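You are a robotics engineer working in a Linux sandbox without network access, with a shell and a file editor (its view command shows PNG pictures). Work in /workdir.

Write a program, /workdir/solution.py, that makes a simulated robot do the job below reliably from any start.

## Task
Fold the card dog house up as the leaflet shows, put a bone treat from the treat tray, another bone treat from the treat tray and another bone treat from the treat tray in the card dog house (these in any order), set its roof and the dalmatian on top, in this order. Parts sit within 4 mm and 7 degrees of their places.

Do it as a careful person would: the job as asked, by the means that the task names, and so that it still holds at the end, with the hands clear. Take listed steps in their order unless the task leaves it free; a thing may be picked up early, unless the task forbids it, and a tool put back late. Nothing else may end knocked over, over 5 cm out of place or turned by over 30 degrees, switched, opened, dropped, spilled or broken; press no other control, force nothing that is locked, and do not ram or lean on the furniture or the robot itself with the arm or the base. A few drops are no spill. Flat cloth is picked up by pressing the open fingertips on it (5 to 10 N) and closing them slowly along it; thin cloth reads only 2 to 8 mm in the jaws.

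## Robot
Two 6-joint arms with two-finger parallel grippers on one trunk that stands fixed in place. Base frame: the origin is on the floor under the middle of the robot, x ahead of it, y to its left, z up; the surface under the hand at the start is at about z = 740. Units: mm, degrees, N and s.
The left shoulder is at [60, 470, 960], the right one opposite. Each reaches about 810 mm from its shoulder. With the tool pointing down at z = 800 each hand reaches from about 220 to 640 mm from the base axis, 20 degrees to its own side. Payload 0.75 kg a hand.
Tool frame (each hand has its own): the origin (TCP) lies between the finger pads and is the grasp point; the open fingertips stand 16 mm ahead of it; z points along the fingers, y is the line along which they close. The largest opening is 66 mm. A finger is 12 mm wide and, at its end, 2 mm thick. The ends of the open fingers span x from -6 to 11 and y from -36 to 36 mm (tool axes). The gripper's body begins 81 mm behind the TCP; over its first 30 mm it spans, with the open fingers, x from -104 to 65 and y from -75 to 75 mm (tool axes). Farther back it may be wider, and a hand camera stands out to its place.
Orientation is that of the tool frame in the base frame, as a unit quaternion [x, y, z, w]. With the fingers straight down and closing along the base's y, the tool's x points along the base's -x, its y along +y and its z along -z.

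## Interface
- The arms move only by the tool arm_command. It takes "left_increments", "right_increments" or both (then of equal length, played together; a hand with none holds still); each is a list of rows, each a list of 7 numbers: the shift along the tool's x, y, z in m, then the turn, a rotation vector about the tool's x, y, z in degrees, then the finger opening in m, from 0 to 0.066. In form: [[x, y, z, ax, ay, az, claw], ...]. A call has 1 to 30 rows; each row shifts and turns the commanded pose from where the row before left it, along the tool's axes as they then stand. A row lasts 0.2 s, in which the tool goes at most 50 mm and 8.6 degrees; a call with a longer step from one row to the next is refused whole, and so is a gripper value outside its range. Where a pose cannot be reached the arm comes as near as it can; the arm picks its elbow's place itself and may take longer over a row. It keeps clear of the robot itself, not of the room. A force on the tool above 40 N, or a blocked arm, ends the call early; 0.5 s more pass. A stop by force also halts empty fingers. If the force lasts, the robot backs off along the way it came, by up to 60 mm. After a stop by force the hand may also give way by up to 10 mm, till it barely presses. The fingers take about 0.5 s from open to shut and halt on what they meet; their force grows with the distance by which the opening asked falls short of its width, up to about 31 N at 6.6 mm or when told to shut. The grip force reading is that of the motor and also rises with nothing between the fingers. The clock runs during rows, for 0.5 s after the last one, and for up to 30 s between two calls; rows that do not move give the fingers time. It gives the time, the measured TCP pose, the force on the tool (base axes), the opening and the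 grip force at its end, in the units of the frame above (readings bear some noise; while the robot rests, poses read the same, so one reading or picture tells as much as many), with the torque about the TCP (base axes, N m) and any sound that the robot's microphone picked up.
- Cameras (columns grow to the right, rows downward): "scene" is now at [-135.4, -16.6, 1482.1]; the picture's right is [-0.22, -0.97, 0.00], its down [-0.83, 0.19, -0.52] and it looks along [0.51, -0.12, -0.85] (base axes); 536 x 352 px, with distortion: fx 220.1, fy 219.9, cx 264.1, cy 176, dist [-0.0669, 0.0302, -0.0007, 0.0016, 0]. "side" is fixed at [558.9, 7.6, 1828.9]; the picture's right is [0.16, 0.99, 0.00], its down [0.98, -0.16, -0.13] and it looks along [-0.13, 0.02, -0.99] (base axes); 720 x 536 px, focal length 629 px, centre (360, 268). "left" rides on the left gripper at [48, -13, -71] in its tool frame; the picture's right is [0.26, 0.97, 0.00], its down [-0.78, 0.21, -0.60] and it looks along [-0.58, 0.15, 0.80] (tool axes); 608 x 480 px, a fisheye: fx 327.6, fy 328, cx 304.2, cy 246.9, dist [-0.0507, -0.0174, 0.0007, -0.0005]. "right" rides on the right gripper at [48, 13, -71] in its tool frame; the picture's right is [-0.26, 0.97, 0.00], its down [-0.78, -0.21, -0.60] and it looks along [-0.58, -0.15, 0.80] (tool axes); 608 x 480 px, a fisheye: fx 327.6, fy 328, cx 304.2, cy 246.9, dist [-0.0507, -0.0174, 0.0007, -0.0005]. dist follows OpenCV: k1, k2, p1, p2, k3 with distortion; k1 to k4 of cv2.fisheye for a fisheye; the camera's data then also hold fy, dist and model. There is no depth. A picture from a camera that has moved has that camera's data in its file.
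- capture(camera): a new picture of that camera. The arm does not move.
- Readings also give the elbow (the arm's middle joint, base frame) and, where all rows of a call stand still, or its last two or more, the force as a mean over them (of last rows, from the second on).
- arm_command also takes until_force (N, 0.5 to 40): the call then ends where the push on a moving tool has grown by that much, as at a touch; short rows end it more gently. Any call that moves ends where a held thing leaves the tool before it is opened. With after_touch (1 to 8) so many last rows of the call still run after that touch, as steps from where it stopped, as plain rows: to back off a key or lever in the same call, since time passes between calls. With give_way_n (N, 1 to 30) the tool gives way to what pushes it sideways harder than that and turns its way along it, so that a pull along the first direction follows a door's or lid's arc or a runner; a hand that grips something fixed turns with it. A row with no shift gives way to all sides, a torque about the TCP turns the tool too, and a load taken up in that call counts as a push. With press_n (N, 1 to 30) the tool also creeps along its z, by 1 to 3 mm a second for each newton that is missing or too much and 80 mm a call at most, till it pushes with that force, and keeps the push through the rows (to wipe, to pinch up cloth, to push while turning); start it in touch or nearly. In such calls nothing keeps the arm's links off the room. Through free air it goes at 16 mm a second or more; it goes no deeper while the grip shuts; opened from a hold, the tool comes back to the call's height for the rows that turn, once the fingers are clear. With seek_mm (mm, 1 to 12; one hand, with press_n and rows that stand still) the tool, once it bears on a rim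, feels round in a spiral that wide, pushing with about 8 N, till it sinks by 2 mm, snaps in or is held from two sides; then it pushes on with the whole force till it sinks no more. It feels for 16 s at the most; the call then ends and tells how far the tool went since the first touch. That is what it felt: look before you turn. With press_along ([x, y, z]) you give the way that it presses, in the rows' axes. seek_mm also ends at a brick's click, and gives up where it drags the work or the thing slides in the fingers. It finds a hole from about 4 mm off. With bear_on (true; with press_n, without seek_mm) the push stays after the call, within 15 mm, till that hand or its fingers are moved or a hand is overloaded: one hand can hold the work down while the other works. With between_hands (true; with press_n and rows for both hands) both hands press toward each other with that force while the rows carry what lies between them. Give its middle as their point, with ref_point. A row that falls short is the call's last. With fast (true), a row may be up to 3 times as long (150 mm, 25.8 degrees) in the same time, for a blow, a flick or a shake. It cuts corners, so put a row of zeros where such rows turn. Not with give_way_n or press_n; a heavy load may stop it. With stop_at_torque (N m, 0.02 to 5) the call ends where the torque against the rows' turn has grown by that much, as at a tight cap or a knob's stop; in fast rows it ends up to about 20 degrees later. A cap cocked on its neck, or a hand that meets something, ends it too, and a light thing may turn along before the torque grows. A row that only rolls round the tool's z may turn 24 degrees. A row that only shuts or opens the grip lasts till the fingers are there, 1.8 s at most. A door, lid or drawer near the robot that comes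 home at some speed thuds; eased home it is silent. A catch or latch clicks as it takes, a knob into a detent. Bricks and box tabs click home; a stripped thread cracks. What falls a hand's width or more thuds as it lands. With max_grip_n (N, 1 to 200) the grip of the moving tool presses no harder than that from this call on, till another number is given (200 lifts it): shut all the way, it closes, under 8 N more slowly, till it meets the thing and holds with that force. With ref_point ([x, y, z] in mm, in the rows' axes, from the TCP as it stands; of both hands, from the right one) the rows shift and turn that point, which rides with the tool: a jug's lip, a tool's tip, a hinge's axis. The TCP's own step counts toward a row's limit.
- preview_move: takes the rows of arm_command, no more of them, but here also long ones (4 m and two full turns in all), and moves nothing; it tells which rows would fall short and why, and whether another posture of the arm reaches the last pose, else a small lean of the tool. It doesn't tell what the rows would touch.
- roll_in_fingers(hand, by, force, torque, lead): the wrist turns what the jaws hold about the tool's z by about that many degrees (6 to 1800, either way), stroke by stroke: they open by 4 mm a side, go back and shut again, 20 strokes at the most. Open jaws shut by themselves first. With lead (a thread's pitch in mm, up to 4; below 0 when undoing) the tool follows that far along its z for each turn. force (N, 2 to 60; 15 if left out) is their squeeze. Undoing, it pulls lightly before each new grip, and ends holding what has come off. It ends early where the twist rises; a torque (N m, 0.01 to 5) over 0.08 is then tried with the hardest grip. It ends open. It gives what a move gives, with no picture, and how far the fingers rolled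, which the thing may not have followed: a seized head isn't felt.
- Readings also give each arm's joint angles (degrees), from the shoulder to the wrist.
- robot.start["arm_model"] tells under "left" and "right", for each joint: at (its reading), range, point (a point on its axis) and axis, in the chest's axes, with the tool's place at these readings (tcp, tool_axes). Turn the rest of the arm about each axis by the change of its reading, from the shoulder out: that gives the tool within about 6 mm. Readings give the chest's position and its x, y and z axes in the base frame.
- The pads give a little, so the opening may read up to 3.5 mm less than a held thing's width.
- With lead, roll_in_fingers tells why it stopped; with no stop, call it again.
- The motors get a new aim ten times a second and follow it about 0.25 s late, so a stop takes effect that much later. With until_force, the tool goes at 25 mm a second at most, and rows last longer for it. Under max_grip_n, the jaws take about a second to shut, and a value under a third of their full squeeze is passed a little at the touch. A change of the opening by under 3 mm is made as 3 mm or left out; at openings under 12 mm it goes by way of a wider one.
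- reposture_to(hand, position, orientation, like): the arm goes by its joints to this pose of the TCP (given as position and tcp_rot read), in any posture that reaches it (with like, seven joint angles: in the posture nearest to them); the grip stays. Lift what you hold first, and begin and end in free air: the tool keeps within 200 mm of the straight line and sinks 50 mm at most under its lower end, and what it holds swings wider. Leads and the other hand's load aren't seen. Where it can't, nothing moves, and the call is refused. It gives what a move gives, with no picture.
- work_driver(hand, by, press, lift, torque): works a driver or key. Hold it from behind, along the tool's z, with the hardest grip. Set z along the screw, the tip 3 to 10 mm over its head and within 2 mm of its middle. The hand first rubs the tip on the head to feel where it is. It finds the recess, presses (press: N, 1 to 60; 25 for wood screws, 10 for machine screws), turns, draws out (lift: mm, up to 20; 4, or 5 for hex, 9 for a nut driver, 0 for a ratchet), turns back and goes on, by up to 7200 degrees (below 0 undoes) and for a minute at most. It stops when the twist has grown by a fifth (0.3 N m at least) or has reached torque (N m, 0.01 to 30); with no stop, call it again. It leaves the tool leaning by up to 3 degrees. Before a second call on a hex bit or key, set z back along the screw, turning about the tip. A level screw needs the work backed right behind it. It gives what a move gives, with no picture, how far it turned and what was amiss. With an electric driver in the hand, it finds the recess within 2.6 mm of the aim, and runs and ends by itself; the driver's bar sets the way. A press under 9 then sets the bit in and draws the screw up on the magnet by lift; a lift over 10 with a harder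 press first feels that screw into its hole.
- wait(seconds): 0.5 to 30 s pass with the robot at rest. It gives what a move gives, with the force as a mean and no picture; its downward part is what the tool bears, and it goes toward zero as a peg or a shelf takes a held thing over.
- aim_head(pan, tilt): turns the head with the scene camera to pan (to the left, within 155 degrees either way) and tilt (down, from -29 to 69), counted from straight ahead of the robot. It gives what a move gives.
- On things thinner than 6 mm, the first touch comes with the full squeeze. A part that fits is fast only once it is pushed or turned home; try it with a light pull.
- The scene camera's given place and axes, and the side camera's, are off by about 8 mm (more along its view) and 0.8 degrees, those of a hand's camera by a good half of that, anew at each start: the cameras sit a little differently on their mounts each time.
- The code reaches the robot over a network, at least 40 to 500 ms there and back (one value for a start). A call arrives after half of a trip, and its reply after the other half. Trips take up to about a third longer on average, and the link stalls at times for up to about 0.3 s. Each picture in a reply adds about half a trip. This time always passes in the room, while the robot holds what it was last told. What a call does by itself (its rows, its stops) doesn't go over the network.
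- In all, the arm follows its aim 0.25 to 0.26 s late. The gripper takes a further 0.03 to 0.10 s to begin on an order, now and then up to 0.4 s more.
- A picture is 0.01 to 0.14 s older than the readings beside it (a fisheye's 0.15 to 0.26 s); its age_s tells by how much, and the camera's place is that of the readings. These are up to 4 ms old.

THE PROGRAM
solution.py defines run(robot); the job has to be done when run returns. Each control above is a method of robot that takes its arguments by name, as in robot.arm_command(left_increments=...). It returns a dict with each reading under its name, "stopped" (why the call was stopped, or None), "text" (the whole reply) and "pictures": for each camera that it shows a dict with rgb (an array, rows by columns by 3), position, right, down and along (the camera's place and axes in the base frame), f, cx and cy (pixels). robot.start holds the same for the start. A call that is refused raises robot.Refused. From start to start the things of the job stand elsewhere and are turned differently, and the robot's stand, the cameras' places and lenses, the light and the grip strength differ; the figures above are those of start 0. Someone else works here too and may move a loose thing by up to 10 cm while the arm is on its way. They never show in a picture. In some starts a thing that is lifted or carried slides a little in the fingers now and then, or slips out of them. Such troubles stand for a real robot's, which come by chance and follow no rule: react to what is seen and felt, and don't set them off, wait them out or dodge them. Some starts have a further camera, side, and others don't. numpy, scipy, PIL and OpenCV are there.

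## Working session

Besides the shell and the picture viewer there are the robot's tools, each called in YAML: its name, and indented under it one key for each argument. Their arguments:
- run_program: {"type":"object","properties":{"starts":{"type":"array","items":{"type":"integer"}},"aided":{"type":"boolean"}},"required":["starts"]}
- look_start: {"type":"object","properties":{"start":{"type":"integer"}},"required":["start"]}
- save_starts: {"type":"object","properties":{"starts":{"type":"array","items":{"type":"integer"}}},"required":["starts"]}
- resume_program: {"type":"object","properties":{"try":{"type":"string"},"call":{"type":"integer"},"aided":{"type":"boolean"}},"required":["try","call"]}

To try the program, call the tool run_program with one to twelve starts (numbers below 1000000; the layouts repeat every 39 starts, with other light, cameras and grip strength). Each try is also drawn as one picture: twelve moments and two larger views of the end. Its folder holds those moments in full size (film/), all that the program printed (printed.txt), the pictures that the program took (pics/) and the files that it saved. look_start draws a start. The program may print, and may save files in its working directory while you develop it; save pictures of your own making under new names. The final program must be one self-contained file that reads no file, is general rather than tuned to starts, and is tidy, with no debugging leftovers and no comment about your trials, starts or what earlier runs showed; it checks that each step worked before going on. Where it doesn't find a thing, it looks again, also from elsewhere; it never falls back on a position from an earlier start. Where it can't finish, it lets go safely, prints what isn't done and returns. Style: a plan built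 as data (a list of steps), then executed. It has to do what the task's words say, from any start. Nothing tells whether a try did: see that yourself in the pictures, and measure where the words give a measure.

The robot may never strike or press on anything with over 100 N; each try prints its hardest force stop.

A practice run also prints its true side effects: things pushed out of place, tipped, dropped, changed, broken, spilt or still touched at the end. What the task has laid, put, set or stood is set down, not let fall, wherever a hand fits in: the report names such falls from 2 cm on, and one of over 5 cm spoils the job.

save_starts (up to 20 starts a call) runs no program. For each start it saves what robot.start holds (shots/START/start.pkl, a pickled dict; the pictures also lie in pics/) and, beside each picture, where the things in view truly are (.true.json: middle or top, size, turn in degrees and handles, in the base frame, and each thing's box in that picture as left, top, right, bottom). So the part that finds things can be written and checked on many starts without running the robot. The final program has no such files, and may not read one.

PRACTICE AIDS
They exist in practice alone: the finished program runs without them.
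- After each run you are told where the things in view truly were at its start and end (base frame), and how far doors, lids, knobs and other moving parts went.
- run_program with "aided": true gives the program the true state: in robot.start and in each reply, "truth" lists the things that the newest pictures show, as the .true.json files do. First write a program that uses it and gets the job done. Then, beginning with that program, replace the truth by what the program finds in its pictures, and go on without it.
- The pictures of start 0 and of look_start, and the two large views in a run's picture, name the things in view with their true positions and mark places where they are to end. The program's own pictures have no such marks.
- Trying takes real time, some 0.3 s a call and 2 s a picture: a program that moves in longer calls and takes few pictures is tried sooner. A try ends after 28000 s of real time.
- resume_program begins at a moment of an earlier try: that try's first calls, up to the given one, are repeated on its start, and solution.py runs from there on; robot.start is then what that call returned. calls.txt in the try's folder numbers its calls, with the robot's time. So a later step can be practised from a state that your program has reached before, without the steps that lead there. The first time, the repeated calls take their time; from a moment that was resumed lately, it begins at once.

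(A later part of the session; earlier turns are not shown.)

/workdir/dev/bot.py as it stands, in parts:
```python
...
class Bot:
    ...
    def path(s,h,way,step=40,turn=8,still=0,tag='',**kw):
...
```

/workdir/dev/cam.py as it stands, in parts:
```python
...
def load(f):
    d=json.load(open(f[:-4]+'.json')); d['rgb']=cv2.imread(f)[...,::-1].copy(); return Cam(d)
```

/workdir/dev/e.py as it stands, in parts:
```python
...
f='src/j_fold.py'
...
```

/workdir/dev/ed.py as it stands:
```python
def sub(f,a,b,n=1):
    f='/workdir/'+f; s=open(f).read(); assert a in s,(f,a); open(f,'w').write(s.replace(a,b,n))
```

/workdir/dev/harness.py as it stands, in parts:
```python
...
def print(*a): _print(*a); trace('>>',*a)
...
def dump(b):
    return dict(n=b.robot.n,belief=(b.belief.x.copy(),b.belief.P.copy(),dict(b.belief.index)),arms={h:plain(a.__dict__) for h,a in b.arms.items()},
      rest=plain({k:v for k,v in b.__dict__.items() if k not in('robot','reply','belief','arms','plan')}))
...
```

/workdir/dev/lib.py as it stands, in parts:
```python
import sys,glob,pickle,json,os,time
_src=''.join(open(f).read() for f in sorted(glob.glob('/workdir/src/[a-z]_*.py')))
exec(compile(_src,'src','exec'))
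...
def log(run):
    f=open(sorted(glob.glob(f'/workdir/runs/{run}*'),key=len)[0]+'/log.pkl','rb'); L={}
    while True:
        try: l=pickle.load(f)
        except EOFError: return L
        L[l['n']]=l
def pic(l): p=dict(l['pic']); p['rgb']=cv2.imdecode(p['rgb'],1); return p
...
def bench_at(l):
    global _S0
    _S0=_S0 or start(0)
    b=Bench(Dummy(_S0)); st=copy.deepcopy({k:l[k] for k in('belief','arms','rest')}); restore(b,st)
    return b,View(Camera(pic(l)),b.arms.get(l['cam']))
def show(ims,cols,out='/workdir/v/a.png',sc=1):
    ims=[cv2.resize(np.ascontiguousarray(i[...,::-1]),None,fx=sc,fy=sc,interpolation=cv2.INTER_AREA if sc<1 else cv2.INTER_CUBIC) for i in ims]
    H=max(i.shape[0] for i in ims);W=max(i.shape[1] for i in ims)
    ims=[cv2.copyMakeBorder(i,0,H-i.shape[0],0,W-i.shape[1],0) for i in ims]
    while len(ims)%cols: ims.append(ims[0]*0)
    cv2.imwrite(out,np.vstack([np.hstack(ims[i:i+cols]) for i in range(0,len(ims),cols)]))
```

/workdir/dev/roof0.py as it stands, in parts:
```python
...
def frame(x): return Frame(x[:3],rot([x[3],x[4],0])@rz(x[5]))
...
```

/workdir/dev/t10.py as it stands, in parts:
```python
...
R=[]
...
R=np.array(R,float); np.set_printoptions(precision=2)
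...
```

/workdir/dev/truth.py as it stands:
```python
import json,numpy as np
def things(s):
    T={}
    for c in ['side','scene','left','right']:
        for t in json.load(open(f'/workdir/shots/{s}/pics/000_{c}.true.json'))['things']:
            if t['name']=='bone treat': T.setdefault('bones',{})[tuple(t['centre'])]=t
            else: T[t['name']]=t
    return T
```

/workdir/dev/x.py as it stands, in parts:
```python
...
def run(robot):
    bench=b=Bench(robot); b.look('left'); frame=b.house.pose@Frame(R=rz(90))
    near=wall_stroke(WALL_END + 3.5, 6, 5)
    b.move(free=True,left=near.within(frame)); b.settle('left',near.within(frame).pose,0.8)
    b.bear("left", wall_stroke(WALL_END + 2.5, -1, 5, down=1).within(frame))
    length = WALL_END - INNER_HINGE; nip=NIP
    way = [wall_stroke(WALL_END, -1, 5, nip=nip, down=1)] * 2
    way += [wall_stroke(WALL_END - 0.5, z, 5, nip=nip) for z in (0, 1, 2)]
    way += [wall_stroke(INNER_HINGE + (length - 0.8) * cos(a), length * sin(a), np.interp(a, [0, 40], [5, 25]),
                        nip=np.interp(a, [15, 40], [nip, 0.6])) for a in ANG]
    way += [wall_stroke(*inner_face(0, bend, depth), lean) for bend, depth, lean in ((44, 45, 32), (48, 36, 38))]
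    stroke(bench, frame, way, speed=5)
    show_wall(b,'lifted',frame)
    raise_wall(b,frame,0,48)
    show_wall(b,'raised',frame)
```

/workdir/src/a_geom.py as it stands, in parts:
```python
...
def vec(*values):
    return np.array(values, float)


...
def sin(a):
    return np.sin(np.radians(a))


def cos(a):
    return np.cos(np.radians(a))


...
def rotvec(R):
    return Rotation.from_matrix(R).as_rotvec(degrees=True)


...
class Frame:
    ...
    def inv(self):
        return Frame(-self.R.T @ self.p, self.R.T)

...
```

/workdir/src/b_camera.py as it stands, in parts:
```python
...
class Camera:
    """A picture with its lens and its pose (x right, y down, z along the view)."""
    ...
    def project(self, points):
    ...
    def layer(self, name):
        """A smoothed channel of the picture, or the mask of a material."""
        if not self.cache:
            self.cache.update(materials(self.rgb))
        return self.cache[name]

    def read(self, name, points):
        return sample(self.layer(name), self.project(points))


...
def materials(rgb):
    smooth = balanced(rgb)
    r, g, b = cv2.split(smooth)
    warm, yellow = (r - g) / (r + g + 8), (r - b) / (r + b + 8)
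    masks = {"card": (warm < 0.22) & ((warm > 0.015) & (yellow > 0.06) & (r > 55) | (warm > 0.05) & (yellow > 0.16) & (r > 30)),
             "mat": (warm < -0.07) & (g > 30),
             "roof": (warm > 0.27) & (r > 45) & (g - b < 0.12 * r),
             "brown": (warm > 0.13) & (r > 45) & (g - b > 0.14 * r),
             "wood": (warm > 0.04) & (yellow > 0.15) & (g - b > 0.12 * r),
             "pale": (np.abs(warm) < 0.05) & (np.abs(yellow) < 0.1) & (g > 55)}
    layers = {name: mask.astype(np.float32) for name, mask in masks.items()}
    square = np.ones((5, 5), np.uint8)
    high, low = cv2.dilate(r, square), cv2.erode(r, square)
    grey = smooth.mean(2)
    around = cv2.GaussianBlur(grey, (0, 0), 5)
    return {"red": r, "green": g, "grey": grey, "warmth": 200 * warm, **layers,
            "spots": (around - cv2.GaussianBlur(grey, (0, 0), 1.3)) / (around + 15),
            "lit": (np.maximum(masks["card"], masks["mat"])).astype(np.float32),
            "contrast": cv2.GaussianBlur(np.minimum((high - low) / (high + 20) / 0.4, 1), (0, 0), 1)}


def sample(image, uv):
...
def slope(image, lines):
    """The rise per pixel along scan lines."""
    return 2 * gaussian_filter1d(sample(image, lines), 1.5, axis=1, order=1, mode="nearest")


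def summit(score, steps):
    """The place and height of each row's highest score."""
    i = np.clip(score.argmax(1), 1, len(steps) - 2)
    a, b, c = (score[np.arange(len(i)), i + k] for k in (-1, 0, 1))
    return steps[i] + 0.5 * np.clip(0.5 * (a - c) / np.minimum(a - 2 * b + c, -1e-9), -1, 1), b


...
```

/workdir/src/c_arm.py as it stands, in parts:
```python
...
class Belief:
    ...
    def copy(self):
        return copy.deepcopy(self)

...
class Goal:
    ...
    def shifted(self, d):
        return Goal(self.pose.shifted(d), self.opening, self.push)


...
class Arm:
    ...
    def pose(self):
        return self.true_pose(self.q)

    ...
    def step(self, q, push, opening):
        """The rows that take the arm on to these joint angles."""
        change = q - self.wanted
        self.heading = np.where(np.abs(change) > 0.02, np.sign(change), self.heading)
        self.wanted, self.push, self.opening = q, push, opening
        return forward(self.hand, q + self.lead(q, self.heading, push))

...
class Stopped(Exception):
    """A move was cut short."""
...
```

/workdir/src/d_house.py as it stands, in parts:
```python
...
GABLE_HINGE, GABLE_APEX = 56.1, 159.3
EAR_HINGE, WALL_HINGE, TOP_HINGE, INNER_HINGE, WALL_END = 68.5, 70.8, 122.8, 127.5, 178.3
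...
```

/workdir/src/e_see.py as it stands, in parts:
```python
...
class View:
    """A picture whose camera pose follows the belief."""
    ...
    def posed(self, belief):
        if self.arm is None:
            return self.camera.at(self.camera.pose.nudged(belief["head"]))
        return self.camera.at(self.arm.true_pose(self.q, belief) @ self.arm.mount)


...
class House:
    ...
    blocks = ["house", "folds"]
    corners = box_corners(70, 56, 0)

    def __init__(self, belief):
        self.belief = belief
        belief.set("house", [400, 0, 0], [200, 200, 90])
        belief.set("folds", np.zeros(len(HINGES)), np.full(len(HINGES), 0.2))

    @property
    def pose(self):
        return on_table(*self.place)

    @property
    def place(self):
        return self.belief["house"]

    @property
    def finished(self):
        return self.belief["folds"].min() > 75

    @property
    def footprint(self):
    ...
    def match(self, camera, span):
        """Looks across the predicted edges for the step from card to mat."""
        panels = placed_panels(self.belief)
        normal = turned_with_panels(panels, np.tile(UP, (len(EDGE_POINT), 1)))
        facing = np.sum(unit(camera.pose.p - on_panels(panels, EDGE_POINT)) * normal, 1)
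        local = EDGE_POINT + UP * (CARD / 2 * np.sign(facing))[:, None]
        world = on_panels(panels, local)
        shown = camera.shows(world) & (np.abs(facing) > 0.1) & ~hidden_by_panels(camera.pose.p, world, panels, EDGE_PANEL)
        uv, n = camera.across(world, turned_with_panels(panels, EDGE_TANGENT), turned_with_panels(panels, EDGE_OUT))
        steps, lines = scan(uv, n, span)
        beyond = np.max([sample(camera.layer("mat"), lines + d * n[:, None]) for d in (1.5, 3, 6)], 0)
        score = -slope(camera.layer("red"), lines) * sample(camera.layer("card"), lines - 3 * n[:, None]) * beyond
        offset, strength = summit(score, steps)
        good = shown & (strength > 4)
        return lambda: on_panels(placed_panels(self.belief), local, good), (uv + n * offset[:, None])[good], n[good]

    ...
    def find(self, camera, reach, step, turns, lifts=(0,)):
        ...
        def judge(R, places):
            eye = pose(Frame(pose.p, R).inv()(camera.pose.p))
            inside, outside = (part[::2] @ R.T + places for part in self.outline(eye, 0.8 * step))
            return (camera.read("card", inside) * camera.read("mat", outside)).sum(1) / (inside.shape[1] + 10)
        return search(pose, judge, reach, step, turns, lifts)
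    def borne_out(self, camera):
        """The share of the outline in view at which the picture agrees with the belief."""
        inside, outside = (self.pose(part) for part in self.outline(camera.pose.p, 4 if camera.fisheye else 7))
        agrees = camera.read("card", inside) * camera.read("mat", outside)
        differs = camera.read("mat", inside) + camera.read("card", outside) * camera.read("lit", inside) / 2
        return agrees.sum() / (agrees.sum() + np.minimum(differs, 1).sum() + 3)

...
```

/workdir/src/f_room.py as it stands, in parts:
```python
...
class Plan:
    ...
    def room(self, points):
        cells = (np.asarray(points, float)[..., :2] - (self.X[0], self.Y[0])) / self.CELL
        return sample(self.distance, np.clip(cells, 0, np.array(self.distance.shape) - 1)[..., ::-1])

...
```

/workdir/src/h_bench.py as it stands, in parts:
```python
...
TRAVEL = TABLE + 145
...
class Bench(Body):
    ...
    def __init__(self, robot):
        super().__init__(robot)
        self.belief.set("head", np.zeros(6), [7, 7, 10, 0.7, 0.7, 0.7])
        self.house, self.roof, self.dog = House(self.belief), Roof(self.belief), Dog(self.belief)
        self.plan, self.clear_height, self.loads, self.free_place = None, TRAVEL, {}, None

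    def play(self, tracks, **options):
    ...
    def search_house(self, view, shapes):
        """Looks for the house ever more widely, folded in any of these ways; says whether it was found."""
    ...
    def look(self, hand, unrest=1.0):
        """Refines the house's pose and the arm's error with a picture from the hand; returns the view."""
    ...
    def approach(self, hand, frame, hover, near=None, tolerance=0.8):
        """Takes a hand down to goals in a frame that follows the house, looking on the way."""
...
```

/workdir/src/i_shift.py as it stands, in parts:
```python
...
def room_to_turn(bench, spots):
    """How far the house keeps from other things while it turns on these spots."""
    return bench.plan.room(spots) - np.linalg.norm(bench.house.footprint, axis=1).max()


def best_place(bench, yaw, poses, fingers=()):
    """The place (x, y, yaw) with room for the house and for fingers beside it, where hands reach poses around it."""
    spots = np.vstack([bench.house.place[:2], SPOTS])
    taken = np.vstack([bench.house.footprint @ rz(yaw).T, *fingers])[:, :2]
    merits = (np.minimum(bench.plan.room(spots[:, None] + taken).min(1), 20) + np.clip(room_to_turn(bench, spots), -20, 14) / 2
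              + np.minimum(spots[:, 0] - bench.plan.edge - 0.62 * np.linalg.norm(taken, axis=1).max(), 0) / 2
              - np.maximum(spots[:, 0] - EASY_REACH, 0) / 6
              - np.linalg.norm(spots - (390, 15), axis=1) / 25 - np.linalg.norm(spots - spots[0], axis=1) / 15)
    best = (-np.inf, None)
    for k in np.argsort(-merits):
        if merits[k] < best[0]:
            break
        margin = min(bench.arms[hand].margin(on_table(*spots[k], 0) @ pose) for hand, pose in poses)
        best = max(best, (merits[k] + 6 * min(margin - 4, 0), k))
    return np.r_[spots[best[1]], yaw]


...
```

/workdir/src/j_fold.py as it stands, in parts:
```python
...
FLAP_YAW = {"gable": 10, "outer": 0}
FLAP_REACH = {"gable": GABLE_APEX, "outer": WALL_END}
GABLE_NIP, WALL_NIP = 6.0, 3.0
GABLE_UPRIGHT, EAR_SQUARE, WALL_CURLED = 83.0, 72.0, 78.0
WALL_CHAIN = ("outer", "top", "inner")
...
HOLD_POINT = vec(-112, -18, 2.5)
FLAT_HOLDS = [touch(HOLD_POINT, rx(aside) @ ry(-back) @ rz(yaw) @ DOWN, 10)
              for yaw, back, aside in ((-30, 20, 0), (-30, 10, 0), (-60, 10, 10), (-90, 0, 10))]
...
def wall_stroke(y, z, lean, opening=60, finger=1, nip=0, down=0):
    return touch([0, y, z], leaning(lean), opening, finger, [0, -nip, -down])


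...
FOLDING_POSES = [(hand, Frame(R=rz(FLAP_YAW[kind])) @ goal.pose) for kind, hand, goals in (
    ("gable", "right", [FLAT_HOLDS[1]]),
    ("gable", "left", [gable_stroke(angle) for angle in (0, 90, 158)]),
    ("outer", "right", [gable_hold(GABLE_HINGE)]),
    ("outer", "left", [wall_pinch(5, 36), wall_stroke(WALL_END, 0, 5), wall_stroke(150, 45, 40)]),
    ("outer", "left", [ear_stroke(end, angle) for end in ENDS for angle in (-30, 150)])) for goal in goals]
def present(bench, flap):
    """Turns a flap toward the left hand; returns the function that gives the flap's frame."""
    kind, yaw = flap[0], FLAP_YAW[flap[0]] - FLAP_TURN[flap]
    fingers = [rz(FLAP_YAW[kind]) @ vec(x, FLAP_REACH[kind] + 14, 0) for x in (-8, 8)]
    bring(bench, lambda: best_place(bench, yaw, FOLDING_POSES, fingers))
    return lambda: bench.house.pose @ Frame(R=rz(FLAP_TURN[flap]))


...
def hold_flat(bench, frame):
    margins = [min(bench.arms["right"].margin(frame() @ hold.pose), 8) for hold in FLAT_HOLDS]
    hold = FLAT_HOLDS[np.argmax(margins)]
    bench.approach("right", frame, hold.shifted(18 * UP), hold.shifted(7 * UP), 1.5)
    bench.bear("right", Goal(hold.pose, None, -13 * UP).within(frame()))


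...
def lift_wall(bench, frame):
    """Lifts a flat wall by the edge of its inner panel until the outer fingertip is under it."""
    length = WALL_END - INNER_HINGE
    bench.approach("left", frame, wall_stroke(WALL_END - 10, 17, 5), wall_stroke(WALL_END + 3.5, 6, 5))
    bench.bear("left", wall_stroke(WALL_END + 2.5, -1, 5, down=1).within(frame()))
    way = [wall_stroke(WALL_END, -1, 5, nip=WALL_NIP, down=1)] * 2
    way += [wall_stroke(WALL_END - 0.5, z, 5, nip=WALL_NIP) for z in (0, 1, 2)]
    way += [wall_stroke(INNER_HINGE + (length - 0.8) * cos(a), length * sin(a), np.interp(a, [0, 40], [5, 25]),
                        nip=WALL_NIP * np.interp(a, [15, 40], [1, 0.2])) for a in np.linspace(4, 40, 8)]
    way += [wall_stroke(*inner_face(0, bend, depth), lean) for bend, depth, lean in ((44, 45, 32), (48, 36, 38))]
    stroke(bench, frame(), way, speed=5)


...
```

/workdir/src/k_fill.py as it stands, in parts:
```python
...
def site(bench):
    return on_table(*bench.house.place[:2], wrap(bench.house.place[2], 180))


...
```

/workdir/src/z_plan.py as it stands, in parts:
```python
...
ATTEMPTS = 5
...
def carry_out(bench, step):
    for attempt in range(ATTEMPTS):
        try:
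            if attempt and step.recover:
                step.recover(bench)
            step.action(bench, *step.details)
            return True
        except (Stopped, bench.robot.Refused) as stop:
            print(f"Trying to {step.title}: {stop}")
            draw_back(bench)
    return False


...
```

```bash
cd /workdir; grep -h -o "edge [0-9]*" runs/04[059]_*/trace.txt | sort | uniq -c | awk '{printf "%s:%s ",$3,$1}'; echo
cat > dev/t4.py <<'E'
from lib import *
def evalrun(run):
    L=log(run); ns=[n for n,l in L.items() if l['cam']=='left' and ('put_roof' in l['tag'] or 'lower_roof' in l['tag'])]
    if not ns: return
    b,v=bench_at(L[ns[0]]); out=[]
    for k,n in enumerate(ns[:5]):
        v=View(Camera(pic(L[n])),b.arms['left']); b.view=lambda h:v
        try: b.look('left',1 if k==0 else 0.4); tag=''
        except Stopped: tag='X'
        cam=v.posed(b.belief); P=site(b)
        if k==0: P0=cam.pose.inv()@P
        d=P0.inv()@cam.pose.inv()@P
        out.append('%s%.2f(%.1f %.1f %.1f)'%(tag,b.house.borne_out(cam),d.p[0],d.p[1],rotvec(d.R)[2]))
    print(run,' '.join(out))
for d in sorted(glob.glob('/workdir/runs/0*_start*')):
    run=os.path.basename(d)
    if any(run.startswith(p) for p in sys.argv[1:]) and os.path.exists(d+'/log.pkl'): evalrun(run)
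E
cd dev; python3 t4.py 049 045
```

```text
202:2 206:8 210:33 214:81 218:144 222:48 226:35 230:22 231:1 234:49 238:77 242:15 246:1 274:3 278:3 282:3 286:60 287:2 290:14 
045_start52 0.98(0.0 0.0 -0.0) 0.97(0.3 1.1 -0.2) 0.97(0.0 1.4 -0.2) 0.97(-0.2 1.9 -0.2) 0.96(-0.4 2.0 -0.3)
045_start66 0.99(0.0 0.0 0.0) 0.97(0.1 0.2 0.0) 0.97(0.7 0.1 0.1) 0.97(1.5 0.2 0.5) 0.96(2.3 -0.4 0.0)
045_start67 0.99(-0.0 -0.0 0.0) 0.97(0.1 1.6 -0.5) 0.97(0.4 2.2 -0.3) 0.97(0.6 2.9 -0.3) 0.96(0.2 3.3 0.1)
045_start68 0.99(0.0 -0.0 -0.0) 0.97(0.2 1.0 -0.1) 0.97(0.3 1.2 -0.0) 0.97(0.6 1.3 -0.0) 0.97(0.8 1.4 -0.1)
045_start69 0.99(0.0 0.0 -0.0) 0.97(0.2 0.4 0.1) 0.97(0.7 0.3 0.1) 0.97(1.0 -0.2 0.0) 0.97(1.4 -0.7 0.0)
049_start65 0.99(0.0 0.0 -0.0) 0.97(0.2 0.5 -0.2) 0.97(0.0 0.6 -0.1) 0.96(0.0 0.8 -0.0) 0.96(0.2 0.8 0.0)
049_start70 0.99(0.0 -0.0 -0.0) 0.97(-0.5 1.3 -0.3) 0.97(-0.5 1.7 -0.4) 0.96(-0.6 2.1 -0.5) 0.97(1.3 3.0 0.2)
049_start71 0.99(0.0 -0.0 -0.0) 0.97(-1.2 0.9 -0.3) 0.97(-1.7 1.1 -0.3) 0.97(-1.7 1.5 -0.3) 0.97(-1.7 1.7 -0.2)
049_start73 0.99(0.0 0.0 -0.0) 0.97(-0.6 0.9 -0.1) 0.97(-1.1 1.1 -0.1) 0.97(-1.2 1.2 -0.1) 0.97(-1.3 1.3 -0.2)
049_start74 0.98(0.0 0.0 -0.0) 0.97(0.2 1.1 -0.4) 0.97(0.2 1.1 -0.4) 0.59(-0.7 -4.6 0.6) 0.59(-0.8 -4.2 0.2)
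049_start75 0.99(0.0 -0.0 -0.0) 0.97(-1.4 1.3 -0.5) 0.97(-2.0 1.7 -0.6) 0.97(-2.1 2.1 -0.6) 0.97(-2.1 2.1 -0.8)
049_start76 0.99(0.0 -0.0 0.0) 0.97(-0.3 0.6 -0.2) 0.97(-0.3 0.6 -0.2) 0.97(-0.9 0.7 -0.2) 0.97(-0.9 0.7 -0.1)
049_start77 0.99(-0.0 0.0 -0.0) 0.97(-0.3 0.9 -0.1) 0.97(-0.5 1.2 -0.0) 0.97(-0.4 1.5 -0.1) 0.97(-0.4 1.7 0.0)
049_start78 0.99(-0.0 -0.0 -0.0) 0.97(-0.2 1.9 -0.3) 0.97(-0.9 2.5 -0.2) 0.97(-0.8 2.8 -0.1) 0.96(-0.8 3.2 -0.1)
049_start79 0.99(-0.0 -0.0 -0.0) 0.97(0.2 0.7 -0.0) 0.97(0.6 0.9 0.1) 0.97(0.6 1.0 0.4) 0.97(0.7 0.9 0.4)
```

```bash
cd /workdir; git status >/dev/null 2>&1 || echo nogit; cp -r src /tmp/src_049; cat > dev/e.py <<'E'
from ed import sub
f='src/b_camera.py'
sub(f,'''    masks = {"card": (warm < 0.22) & ((warm > 0.015) & (yellow > 0.06) & (r > 55) | (warm > 0.05) & (yellow > 0.16) & (r > 30)),
             "mat": (warm < -0.07) & (g > 30),
             "roof": (warm > 0.27) & (r > 45) & (g - b < 0.12 * r),
''','''    bright, dim = (warm > 0.015) & (yellow > 0.06) & (r > 55), (warm > 0.05) & (yellow > 0.16) & (r > 30)
    shaded = (r > 0.92 * g) & (b < 0.82 * g) & (g > 18)
    red = (warm > 0.27) & (r > 45) & (g - b < 0.12 * r)
    roof_rim = cv2.dilate(cv2.erode(red.astype(np.uint8), np.ones((3, 3), np.uint8)), np.ones((13, 13), np.uint8)) > 0
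    masks = {"card": (warm < 0.22) & (bright | dim | shaded) & ~roof_rim,
             "mat": (warm < -0.07) & (g > 30),
             "roof": red,
''')
E
python3 -c "import sys; sys.path.insert(0,'dev'); exec(open('dev/e.py').read())"; cd dev; python3 t4.py 049 045
cat > t5.py <<'E'
from lib import *
ims=[]
for run,n in (('049_start74',533),('049_start78',0),('045_start67',0),('049_start70',0)):
    L=log(run); n=n or [n for n,l in L.items() if l['cam']=='left' and 'put_roof' in l['tag']][-1]
    b,v=bench_at(L[n]); c=v.posed(b.belief)
    im=np.clip(c.rgb*1.5,0,255).astype(np.uint8)
    pts,seen,nn=b.house.match(c,4)
    m=(np.dstack([c.layer('card'),c.layer('mat'),c.layer('roof')])*255).astype(np.uint8)
    uv=c.project(b.house.pose.p).astype(int); x0=max(uv[0]-140,0)
    im=cv2.resize(im[:200,x0:x0+280],None,fx=2,fy=2); m=cv2.resize(m[:200,x0:x0+280],None,fx=2,fy=2)
    for p in seen: cv2.circle(im,tuple(((p-(x0,0))*2+.5).round().astype(int)),2,(0,0,255),-1)
    ims+=[im,m]
show(ims,4,sc=0.6)
E
python3 t5.py
```

```text
nogit
045_start52 0.98(0.0 0.0 0.0) 0.97(0.4 1.0 -0.2) 0.97(0.0 1.4 -0.2) 0.96(-0.2 1.9 -0.2) 0.96(-0.4 2.0 -0.3)
045_start66 0.98(-0.0 -0.0 -0.0) 0.97(0.1 0.2 0.0) 0.97(0.9 0.1 0.2) 0.96(1.7 0.2 0.4) 0.96(2.3 -0.0 0.3)
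045_start67 0.98(-0.0 0.0 0.0) 0.97(0.0 1.6 -0.5) 0.97(0.4 2.2 -0.3) 0.96(0.6 2.8 -0.3) 0.96(0.3 3.3 0.1)
045_start68 0.99(-0.0 0.0 -0.0) 0.97(0.0 0.9 -0.1) 0.97(0.3 1.2 -0.1) 0.96(0.6 1.3 -0.1) 0.96(0.8 1.3 -0.1)
045_start69 0.99(0.0 -0.0 -0.0) 0.97(0.2 0.4 0.1) 0.97(0.7 0.2 0.1) 0.97(1.0 -0.2 0.0) 0.96(1.4 -0.7 0.0)
049_start65 0.99(-0.0 0.0 -0.0) 0.97(0.2 0.4 -0.2) 0.97(0.1 0.6 -0.1) 0.96(0.1 0.8 -0.0) 0.96(0.2 0.8 -0.0)
049_start70 0.98(-0.0 0.0 0.0) 0.97(-0.5 1.3 -0.3) 0.97(-0.6 1.7 -0.4) 0.96(-0.5 2.0 -0.6) 0.96(1.4 3.0 0.1)
049_start71 0.99(0.0 0.0 0.0) 0.97(-1.2 0.9 -0.3) 0.97(-1.7 1.1 -0.3) 0.96(-1.7 1.6 -0.3) 0.96(-1.7 1.8 -0.2)
049_start73 0.99(-0.0 -0.0 -0.0) 0.97(-0.6 0.9 -0.1) 0.97(-1.1 1.1 -0.1) 0.96(-1.2 1.2 -0.1) 0.96(-1.4 1.3 -0.1)
049_start74 0.98(0.0 -0.0 -0.0) 0.97(0.3 1.1 -0.4) 0.97(0.3 1.1 -0.4) 0.96(0.3 1.1 -0.4) 0.96(0.3 1.1 -0.4)
049_start75 0.99(0.0 0.0 0.0) 0.97(-1.4 1.3 -0.5) 0.97(-1.9 1.7 -0.6) 0.96(-2.1 2.1 -0.6) 0.96(-2.1 2.2 -0.7)
049_start76 0.99(0.0 -0.0 0.0) 0.97(-0.3 0.6 -0.2) 0.97(-0.3 0.6 -0.2) 0.96(-0.9 0.7 -0.2) 0.96(-0.9 0.8 -0.1)
049_start77 0.99(0.0 0.0 -0.0) 0.97(-0.3 0.9 -0.1) 0.97(-0.5 1.2 -0.1) 0.96(-0.4 1.5 -0.1) 0.96(-0.4 1.7 0.0)
049_start78 0.98(0.0 -0.0 0.0) 0.97(-0.2 1.8 -0.2) 0.97(-0.9 2.5 -0.2) 0.96(-0.8 3.0 -0.1) 0.96(-0.9 3.3 0.0)
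049_start79 0.99(-0.0 -0.0 0.0) 0.97(0.3 0.7 -0.1) 0.97(0.6 0.9 0.1) 0.96(0.7 1.0 0.4) 0.96(0.8 0.9 0.5)
```

View /workdir/v/a.png

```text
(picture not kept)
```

```bash
cd /workdir; cat > dev/e.py <<'E'
from ed import sub
f='src/e_see.py'
sub(f,'''        score = -slope(camera.layer("red"), lines) * sample(camera.layer("card"), lines - 3 * n[:, None]) * beyond
        offset, strength = summit(score, steps)
''','''        fall = np.maximum(-slope(camera.layer("red"), lines), -0.6 * slope(camera.layer("warmth"), lines))
        offset, strength = summit(fall * sample(camera.layer("card"), lines - 3 * n[:, None]) * beyond, steps)
''')
E
grep -q '0.6 \* slope' src/e_see.py || python3 -c "import sys; sys.path.insert(0,'dev'); exec(open('dev/e.py').read())"; cd dev; python3 t4.py 049 045; python3 t5.py
```

```text
045_start52 0.98(0.0 -0.0 -0.0) 0.97(-0.1 0.9 -0.2) 0.97(-0.1 1.1 -0.4) 0.96(-0.2 1.7 -0.5) 0.96(-0.3 2.0 -0.4)
045_start66 0.98(0.0 0.0 0.0) 0.97(0.4 0.1 -0.0) 0.97(0.3 -0.1 -0.1) 0.96(0.7 -0.2 -0.1) 0.96(0.8 -0.2 -0.1)
045_start67 0.98(0.0 -0.0 0.0) 0.97(-0.0 1.9 -0.2) 0.97(-0.4 2.5 -0.2) 0.96(-0.4 3.0 -0.1) 0.96(-0.5 3.2 -0.0)
045_start68 0.99(0.0 -0.0 0.0) 0.97(-0.0 0.8 -0.2) 0.97(-0.1 1.2 -0.1) 0.96(0.0 1.4 -0.0) 0.96(0.4 1.7 0.1)
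045_start69 0.99(0.0 -0.0 -0.0) 0.97(-0.1 0.3 -0.1) 0.97(0.2 0.3 -0.0) 0.97(0.5 0.1 0.0) 0.96(1.0 -0.3 0.1)
049_start65 0.98(0.0 0.0 0.0) 0.97(0.6 0.4 -0.1) 0.97(0.6 0.3 -0.2) 0.96(1.6 0.0 -0.4) 0.96(1.9 0.0 -0.4)
049_start70 0.98(-0.0 0.0 -0.0) 0.97(0.5 1.6 -0.1) 0.97(0.8 2.2 0.0) 0.96(1.2 2.8 0.1) 0.96(2.3 3.2 0.1)
049_start71 0.99(0.0 -0.0 -0.0) 0.97(-0.2 0.9 -0.2) 0.97(-0.3 1.4 -0.0) 0.96(-0.2 1.9 0.0) 0.96(-0.2 1.9 -0.0)
049_start73 0.99(0.0 0.0 0.0) 0.97(-0.5 0.9 -0.1) 0.97(-1.0 1.2 0.0) 0.96(-1.1 1.3 0.0) 0.96(-1.2 1.4 -0.0)
049_start74 0.98(0.0 0.0 -0.0) 0.97(0.4 1.0 -0.4) 0.97(1.0 1.4 -0.5) 0.96(0.6 1.7 -0.7) 0.96(0.9 2.0 -0.8)
049_start75 0.99(-0.0 0.0 0.0) 0.97(-0.3 1.3 -0.4) 0.97(-0.5 1.8 -0.4) 0.96(-0.8 2.3 -0.3) 0.96(-0.7 2.5 -0.3)
049_start76 0.99(-0.0 0.0 -0.0) 0.97(-0.3 0.4 -0.3) 0.97(-0.7 0.5 -0.3) 0.96(-0.7 0.7 -0.2) 0.96(-0.6 0.7 -0.2)
049_start77 0.99(0.0 -0.0 -0.0) 0.97(-0.4 0.8 -0.2) 0.97(-0.4 1.0 -0.3) 0.96(-0.3 1.3 -0.3) 0.96(-0.3 1.4 -0.2)
049_start78 0.98(-0.0 0.0 -0.0) 0.97(-0.3 1.8 -0.4) 0.97(-0.3 2.5 -0.3) 0.96(0.1 3.0 -0.3) 0.96(0.7 3.2 -0.4)
049_start79 0.98(-0.0 0.0 0.0) 0.97(0.1 0.7 -0.2) 0.97(0.7 0.8 -0.2) 0.96(1.8 0.9 -0.0) 0.96(1.6 0.8 -0.0)
```

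View /workdir/v/a.png

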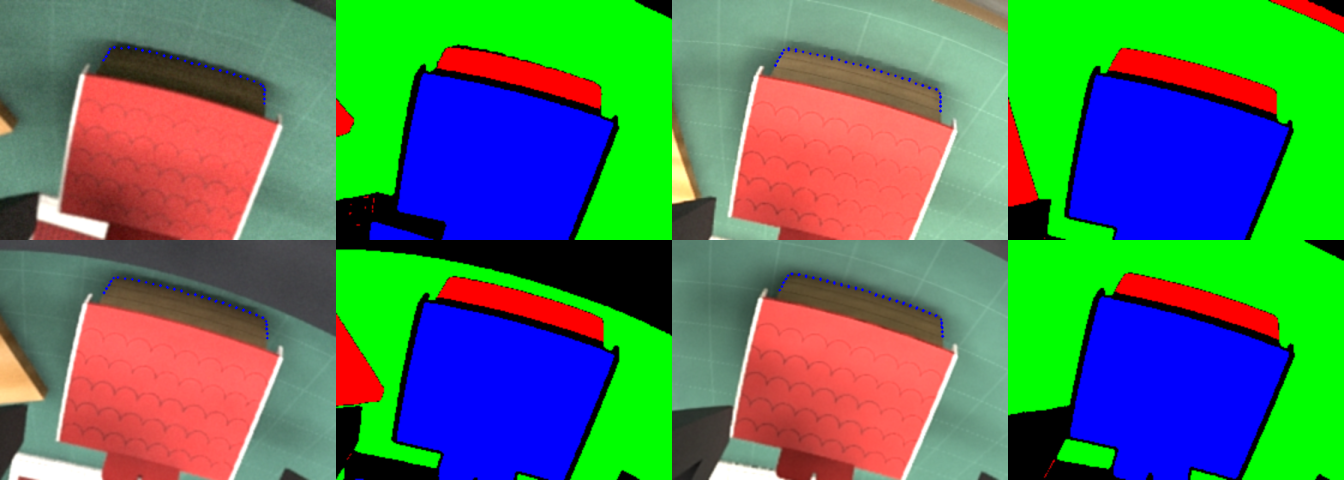

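```bash
cd /workdir; sed -i "s#glob.glob('/workdir/src/\[a-z\]_\*.py')#glob.glob(os.environ.get('SRC','/workdir/src')+'/[a-z]_*.py')#" dev/lib.py; grep -n "_src=" dev/lib.py
cat > dev/t6.py <<'E'
from lib import *
out={}
for run in ('045_start66','045_start67','049_start74','049_start70','049_start79'):
    L=log(run)
    for n,l in L.items():
        if l['tag'][-1] not in('look','survey'): continue
        b,v=bench_at(l); b.view=lambda h:v
        try:
            if l['cam']=='scene':
                if not b.search_house(v,({},)): raise Stopped()
            else: b.look(l['cam'])
        except Stopped: out[run,n]=None; continue
        cam=v.posed(b.belief); out[run,n]=(l['cam'],l['tag'],b.house.borne_out(cam),b.house.pose.inv()(cam.pose.p+200*cam.pose.R[:,2]) if v.arm else b.house.place.copy())
pickle.dump(out,open(sys.argv[1],'wb'))
E
cd dev; (SRC=/tmp/src_049 python3 t6.py /tmp/old.pkl & python3 t6.py /tmp/new.pkl; wait); python3 - <<'E'
import pickle,numpy as np
a,b=pickle.load(open('/tmp/old.pkl','rb')),pickle.load(open('/tmp/new.pkl','rb'))
D={'scene':[],'hand':[]}
for k in a:
    if a[k] is None or b[k] is None:
        if (a[k] is None)!=(b[k] is None): print(k,a[k] and a[k][1:3],b[k] and b[k][1:3])
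        continue
    d=np.linalg.norm(a[k][3]-b[k][3]); D['scene' if a[k][0]=='scene' else 'hand'].append((d,a[k][2],b[k][2]))
    if (d>1.5 or b[k][2]<a[k][2]-.08) and not (k[0].endswith('74') and k[1]>530): print(k,a[k][0],a[k][1],round(d,1),round(a[k][2],2),round(b[k][2],2))
for k,v in D.items(): v=np.array(v); print(k,len(v),np.percentile(v[:,0],[50,90,98]).round(2),v[:,1:].mean(0).round(3))
E
```

```text
2:_src=''.join(open(f).read() for f in sorted(glob.glob(os.environ.get('SRC','/workdir/src')+'/[a-z]_*.py')))
('045_start66', 118) right ['hold_flat', 'approach', 'look'] 0.2 0.94 0.77
('045_start66', 164) right ['hold_gable', 'approach', 'look'] 0.0 0.95 0.85
('045_start66', 417) scene ['set_house', 'bring', 'survey'] 4.4 0.84 0.95
('045_start66', 428) scene ['put_treat', 'fetch_treat', 'survey'] 1.9 0.86 0.86
('045_start66', 509) scene ['put_treat', 'fetch_treat', 'survey'] 0.8 0.9 0.81
('045_start66', 574) left ['put_roof', 'lower_roof', 'look'] 1.5 0.96 0.96
('045_start66', 579) left ['carry_out', 'put_roof', 'look'] 2.5 0.96 0.96
('045_start67', 169) scene ['present', 'bring', 'survey'] 3.7 0.93 0.92
('045_start67', 418) scene ['set_house', 'bring', 'survey'] 0.0 0.98 0.89
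('045_start67', 473) scene ['put_treat', 'fetch_treat', 'survey'] 2.1 0.93 0.86
('049_start74', 8) scene ['carry_out', 'get_ready', 'survey'] 10.9 0.93 0.97
('049_start74', 141) left ['bring', 'carry', 'look'] 0.3 0.94 0.81
('049_start74', 150) scene ['present', 'bring', 'survey'] 2.6 0.97 0.95
('049_start74', 258) left ['fold_ear', 'approach', 'look'] 3.1 0.97 0.97
('049_start74', 327) scene ['present', 'bring', 'survey'] 4.8 0.98 0.97
('049_start74', 330) left ['bring', 'carry', 'look'] 1.8 0.87 0.86
('049_start74', 353) left ['lift_wall', 'approach', 'look'] 1.9 0.97 0.96
('049_start74', 382) scene ['set_house', 'bring', 'survey'] 5.3 0.98 0.97
('049_start74', 394) scene ['set_house', 'bring', 'survey'] 6.9 0.95 0.99
('049_start74', 398) left ['carry_out', 'find_door', 'look'] 1.9 0.97 0.97
('049_start74', 405) scene ['put_treat', 'fetch_treat', 'survey'] 5.8 0.91 0.99
('049_start74', 435) scene ['put_treat', 'fetch_treat', 'survey'] 5.0 0.94 0.99
('049_start74', 465) scene ['put_treat', 'fetch_treat', 'survey'] 5.4 0.94 0.99
('049_start74', 528) left ['put_roof', 'lower_roof', 'look'] 8.0 0.6 0.96
('049_start74', 554) None (['carry_out', 'put_roof', 'look'], np.float32(0.971864))
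('049_start74', 612) None (['carry_out', 'put_roof', 'look'], np.float32(0.9719216))
('049_start74', 793) None (['carry_out', 'put_roof', 'look'], np.float32(0.9715234))
('049_start74', 883) None (['put_roof', 'lower_roof', 'look'], np.float32(0.9628231))
('049_start74', 911) None (['carry_out', 'put_roof', 'look'], np.float32(0.97180617))
('049_start70', 102) scene ['present', 'bring', 'survey'] 0.1 0.91 0.82
('049_start70', 105) right ['hold_flat', 'approach', 'look'] 0.1 0.97 0.8
('049_start70', 150) scene ['present', 'bring', 'survey'] 1.7 0.95 0.93
('049_start70', 271) scene ['present', 'bring', 'survey'] 1.6 0.98 0.97
('049_start70', 324) scene ['present', 'bring', 'survey'] 1.7 0.99 0.98
('049_start70', 387) scene ['set_house', 'bring', 'survey'] 6.0 0.94 0.99
('049_start70', 398) scene ['put_treat', 'fetch_treat', 'survey'] 5.9 0.96 0.98
('049_start70', 428) scene ['put_treat', 'fetch_treat', 'survey'] 5.9 0.94 0.98
('049_start70', 459) scene ['put_treat', 'fetch_treat', 'survey'] 6.0 0.94 0.98
('049_start70', 507) left ['carry_out', 'put_roof', 'look'] 2.3 0.99 0.98
('049_start70', 532) left ['put_roof', 'lower_roof', 'look'] 2.2 0.96 0.96
('049_start70', 548) left ['put_roof', 'lower_roof', 'look'] 2.3 0.97 0.96
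('049_start70', 553) left ['carry_out', 'put_roof', 'look'] 2.3 0.96 0.96
('049_start79', 152) scene ['present', 'bring', 'survey'] 2.1 0.96 0.94
('049_start79', 211) scene ['present', 'bring', 'survey'] 2.6 0.98 0.97
('049_start79', 223) scene ['present', 'bring', 'survey'] 1.8 0.96 0.96
('049_start79', 329) scene ['present', 'bring', 'survey'] 1.7 0.99 0.98
('049_start79', 341) scene ['present', 'bring', 'survey'] 2.2 0.99 0.98
('049_start79', 397) scene ['set_house', 'bring', 'survey'] 3.9 0.98 0.93
('049_start79', 409) scene ['set_house', 'bring', 'survey'] 3.6 0.91 0.92
('049_start79', 420) scene ['put_treat', 'fetch_treat', 'survey'] 3.7 0.89 0.92
('049_start79', 452) scene ['put_treat', 'fetch_treat', 'survey'] 2.4 0.89 0.9
('049_start79', 483) scene ['put_treat', 'fetch_treat', 'survey'] 2.5 0.9 0.89
('049_start79', 529) left ['carry_out', 'put_roof', 'look'] 2.4 0.99 0.98
('049_start79', 535) left ['put_roof', 'lower_roof', 'look'] 1.7 0.97 0.97
('049_start79', 539) left ['put_roof', 'lower_roof', 'look'] 1.6 0.97 0.97
scene 98 [0.39 5.11 6.13] [0.959 0.947]
hand 363 [0.16 4.92 8.53] [0.914 0.941]
```

```bash
cd /workdir/dev; cat > t5.py <<'E'
from lib import *
ims=[]
for run,n in (('045_start66',118),('049_start74',141),('049_start70',102)):
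    L=log(run); b,v=bench_at(L[n]); c=v.posed(b.belief)
    m=(np.dstack([c.layer('card'),c.layer('mat'),c.layer('roof')])*255).astype(np.uint8)
    ims+=[c.rgb,m]
show(ims[::2]+ims[1::2],3,sc=0.6)
E
python3 t5.py
```

```text
(no output)
```

View /workdir/v/a.png

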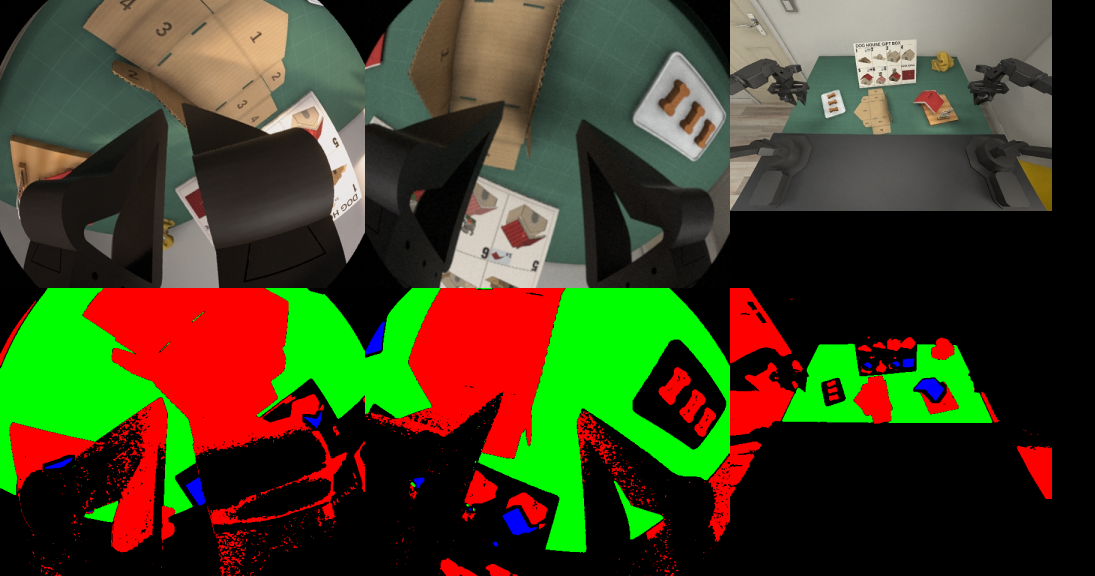

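```bash
cd /workdir; cat > dev/e.py <<'E'
from ed import sub
f='src/b_camera.py'
sub(f,'''    red = (warm > 0.27) & (r > 45) & (g - b < 0.12 * r)
    roof_rim = cv2.dilate(cv2.erode(red.astype(np.uint8), np.ones((3, 3), np.uint8)), np.ones((13, 13), np.uint8)) > 0
    masks = {"card": (warm < 0.22) & (bright | dim | shaded) & ~roof_rim,
             "mat": (warm < -0.07) & (g > 30),
             "roof": red,
''','''    masks = {"card": (warm < 0.22) & (bright | dim),
             "shaded card": (warm < 0.22) & (bright | dim | shaded),
             "mat": (warm < -0.07) & (g > 30),
             "roof": (warm > 0.27) & (r > 45) & (g - b < 0.12 * r),
''')
f='src/e_see.py'
sub(f,'''    @property
    def footprint(self):''','''    @property
    def material(self):
        return "shaded card" if self.finished else "card"

    @property
    def footprint(self):''')
sub(f,'fall * sample(camera.layer("card"), lines','fall * sample(camera.layer(self.material), lines')
sub(f,'return (camera.read("card", inside) * camera.read("mat", outside)).sum(1)','return (camera.read(self.material, inside) * camera.read("mat", outside)).sum(1)')
sub(f,'agrees = camera.read("card", inside)','agrees = camera.read(self.material, inside)')

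f='src/i_shift.py'
sub(f,'def best_place(bench, yaw, poses, fingers=()):','def best_place(bench, yaw, poses, fingers=(), setback=0):')
sub(f,'''    merits = (np.minimum(bench.plan.room(spots[:, None] + taken).min(1), 20) + np.clip(room_to_turn(bench, spots), -20, 14) / 2
              + np.minimum(spots[:, 0] - bench.plan.edge - 0.62 * np.linalg.norm(taken, axis=1).max(), 0) / 2
''','''    setback = max(setback, 0.62 * np.linalg.norm(taken, axis=1).max())
    merits = (np.minimum(bench.plan.room(spots[:, None] + taken).min(1), 20) + np.clip(room_to_turn(bench, spots), -20, 14) / 2
              + np.minimum(spots[:, 0] - bench.plan.edge - setback, 0)
''')
f='src/j_fold.py'
sub(f,'FLAP_REACH = {"gable": GABLE_APEX, "outer": WALL_END}\n','FLAP_REACH = {"gable": GABLE_APEX, "outer": WALL_END}\nFLAP_SETBACK = {"gable": 128, "outer": 100}\n')
sub(f,'best_place(bench, yaw, FOLDING_POSES, fingers))','best_place(bench, yaw, FOLDING_POSES, fingers, FLAP_SETBACK[kind]))')
sub(f,'''    hold = FLAT_HOLDS[np.argmax(margins)]
''','''    overhang = bench.plan.edge + 12 - frame()(HOLD_POINT)[0]
    hold = FLAT_HOLDS[np.argmax(margins)].shifted(vec(np.clip(overhang, 0, 10), 0, 0))
''')
sub(f,'''    length = WALL_END - INNER_HINGE
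    bench.approach("left", frame, wall_stroke(WALL_END - 10, 17, 5)''','''    length, nip = WALL_END - INNER_HINGE, WALL_NIPS[bench.attempt % len(WALL_NIPS)]
    bench.approach("left", frame, wall_stroke(WALL_END - 10, 17, 5)''')
sub(f,'''    way = [wall_stroke(WALL_END, -1, 5, nip=WALL_NIP, down=1)] * 2
    way += [wall_stroke(WALL_END - 0.5, z, 5, nip=WALL_NIP) for z in (0, 1, 2)]
    way += [wall_stroke(INNER_HINGE + (length - 0.8) * cos(a), length * sin(a), np.interp(a, [0, 40], [5, 25]),
                        nip=WALL_NIP * np.interp(a, [15, 40], [1, 0.2])) for a in np.linspace(4, 40, 8)]
''','''    way = [wall_stroke(WALL_END, -1, 5, nip=nip, down=1)] * 2
    way += [wall_stroke(WALL_END - 0.5, z, 5, nip=nip) for z in (0, 1, 2)]
    way += [wall_stroke(INNER_HINGE + (length - 0.8) * cos(a), length * sin(a), np.interp(a, [0, 40], [5, 25]),
                        nip=np.interp(a, [15, 40], [nip, 0.6])) for a in (*np.arange(3.5, 16, 1.5), *np.linspace(19, 40, 6))]
''')
sub(f,'GABLE_NIP, WALL_NIP = 6.0, 3.0','GABLE_NIP, WALL_NIPS = 6.0, (4.0, 5.0, 3.0, 6.5)')
sub('src/h_bench.py','''        self.plan, self.clear_height, self.loads, self.free_place = None, TRAVEL, {}, None
''','''        self.plan, self.clear_height, self.loads, self.free_place, self.attempt = None, TRAVEL, {}, None, 0
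''')
sub('src/z_plan.py','''    for attempt in range(ATTEMPTS):
        try:
            if attempt and step.recover:''','''    for bench.attempt in range(ATTEMPTS):
        try:
            if bench.attempt and step.recover:''')
E
python3 -c "import sys; sys.path.insert(0,'dev'); exec(open('dev/e.py').read())"; cd dev; python3 t6.py /tmp/new.pkl; python3 - <<'E'
import pickle,numpy as np
a,b=pickle.load(open('/tmp/old.pkl','rb')),pickle.load(open('/tmp/new.pkl','rb'))
for k in a:
    if a[k] is None or b[k] is None:
        if b[k] is None: print(k,a[k] and a[k][1:3],b[k] and b[k][1:3])
        continue
    if (b[k][2]<a[k][2]-.05) and not (k[0].endswith('74') and k[1]>530): print(k,a[k][0],a[k][1],round(a[k][2],2),round(b[k][2],2))
E
python3 t4.py 049_start74; cd ..; dev/mk.sh
```

```text
('045_start66', 153) left ['bring', 'carry', 'look'] 0.81 0.74
049_start74 0.98(0.0 0.0 -0.0) 0.97(0.4 1.0 -0.4) 0.97(0.9 1.3 -0.5) 0.97(0.7 1.5 -0.7) 0.96(0.9 1.8 -0.8)
```

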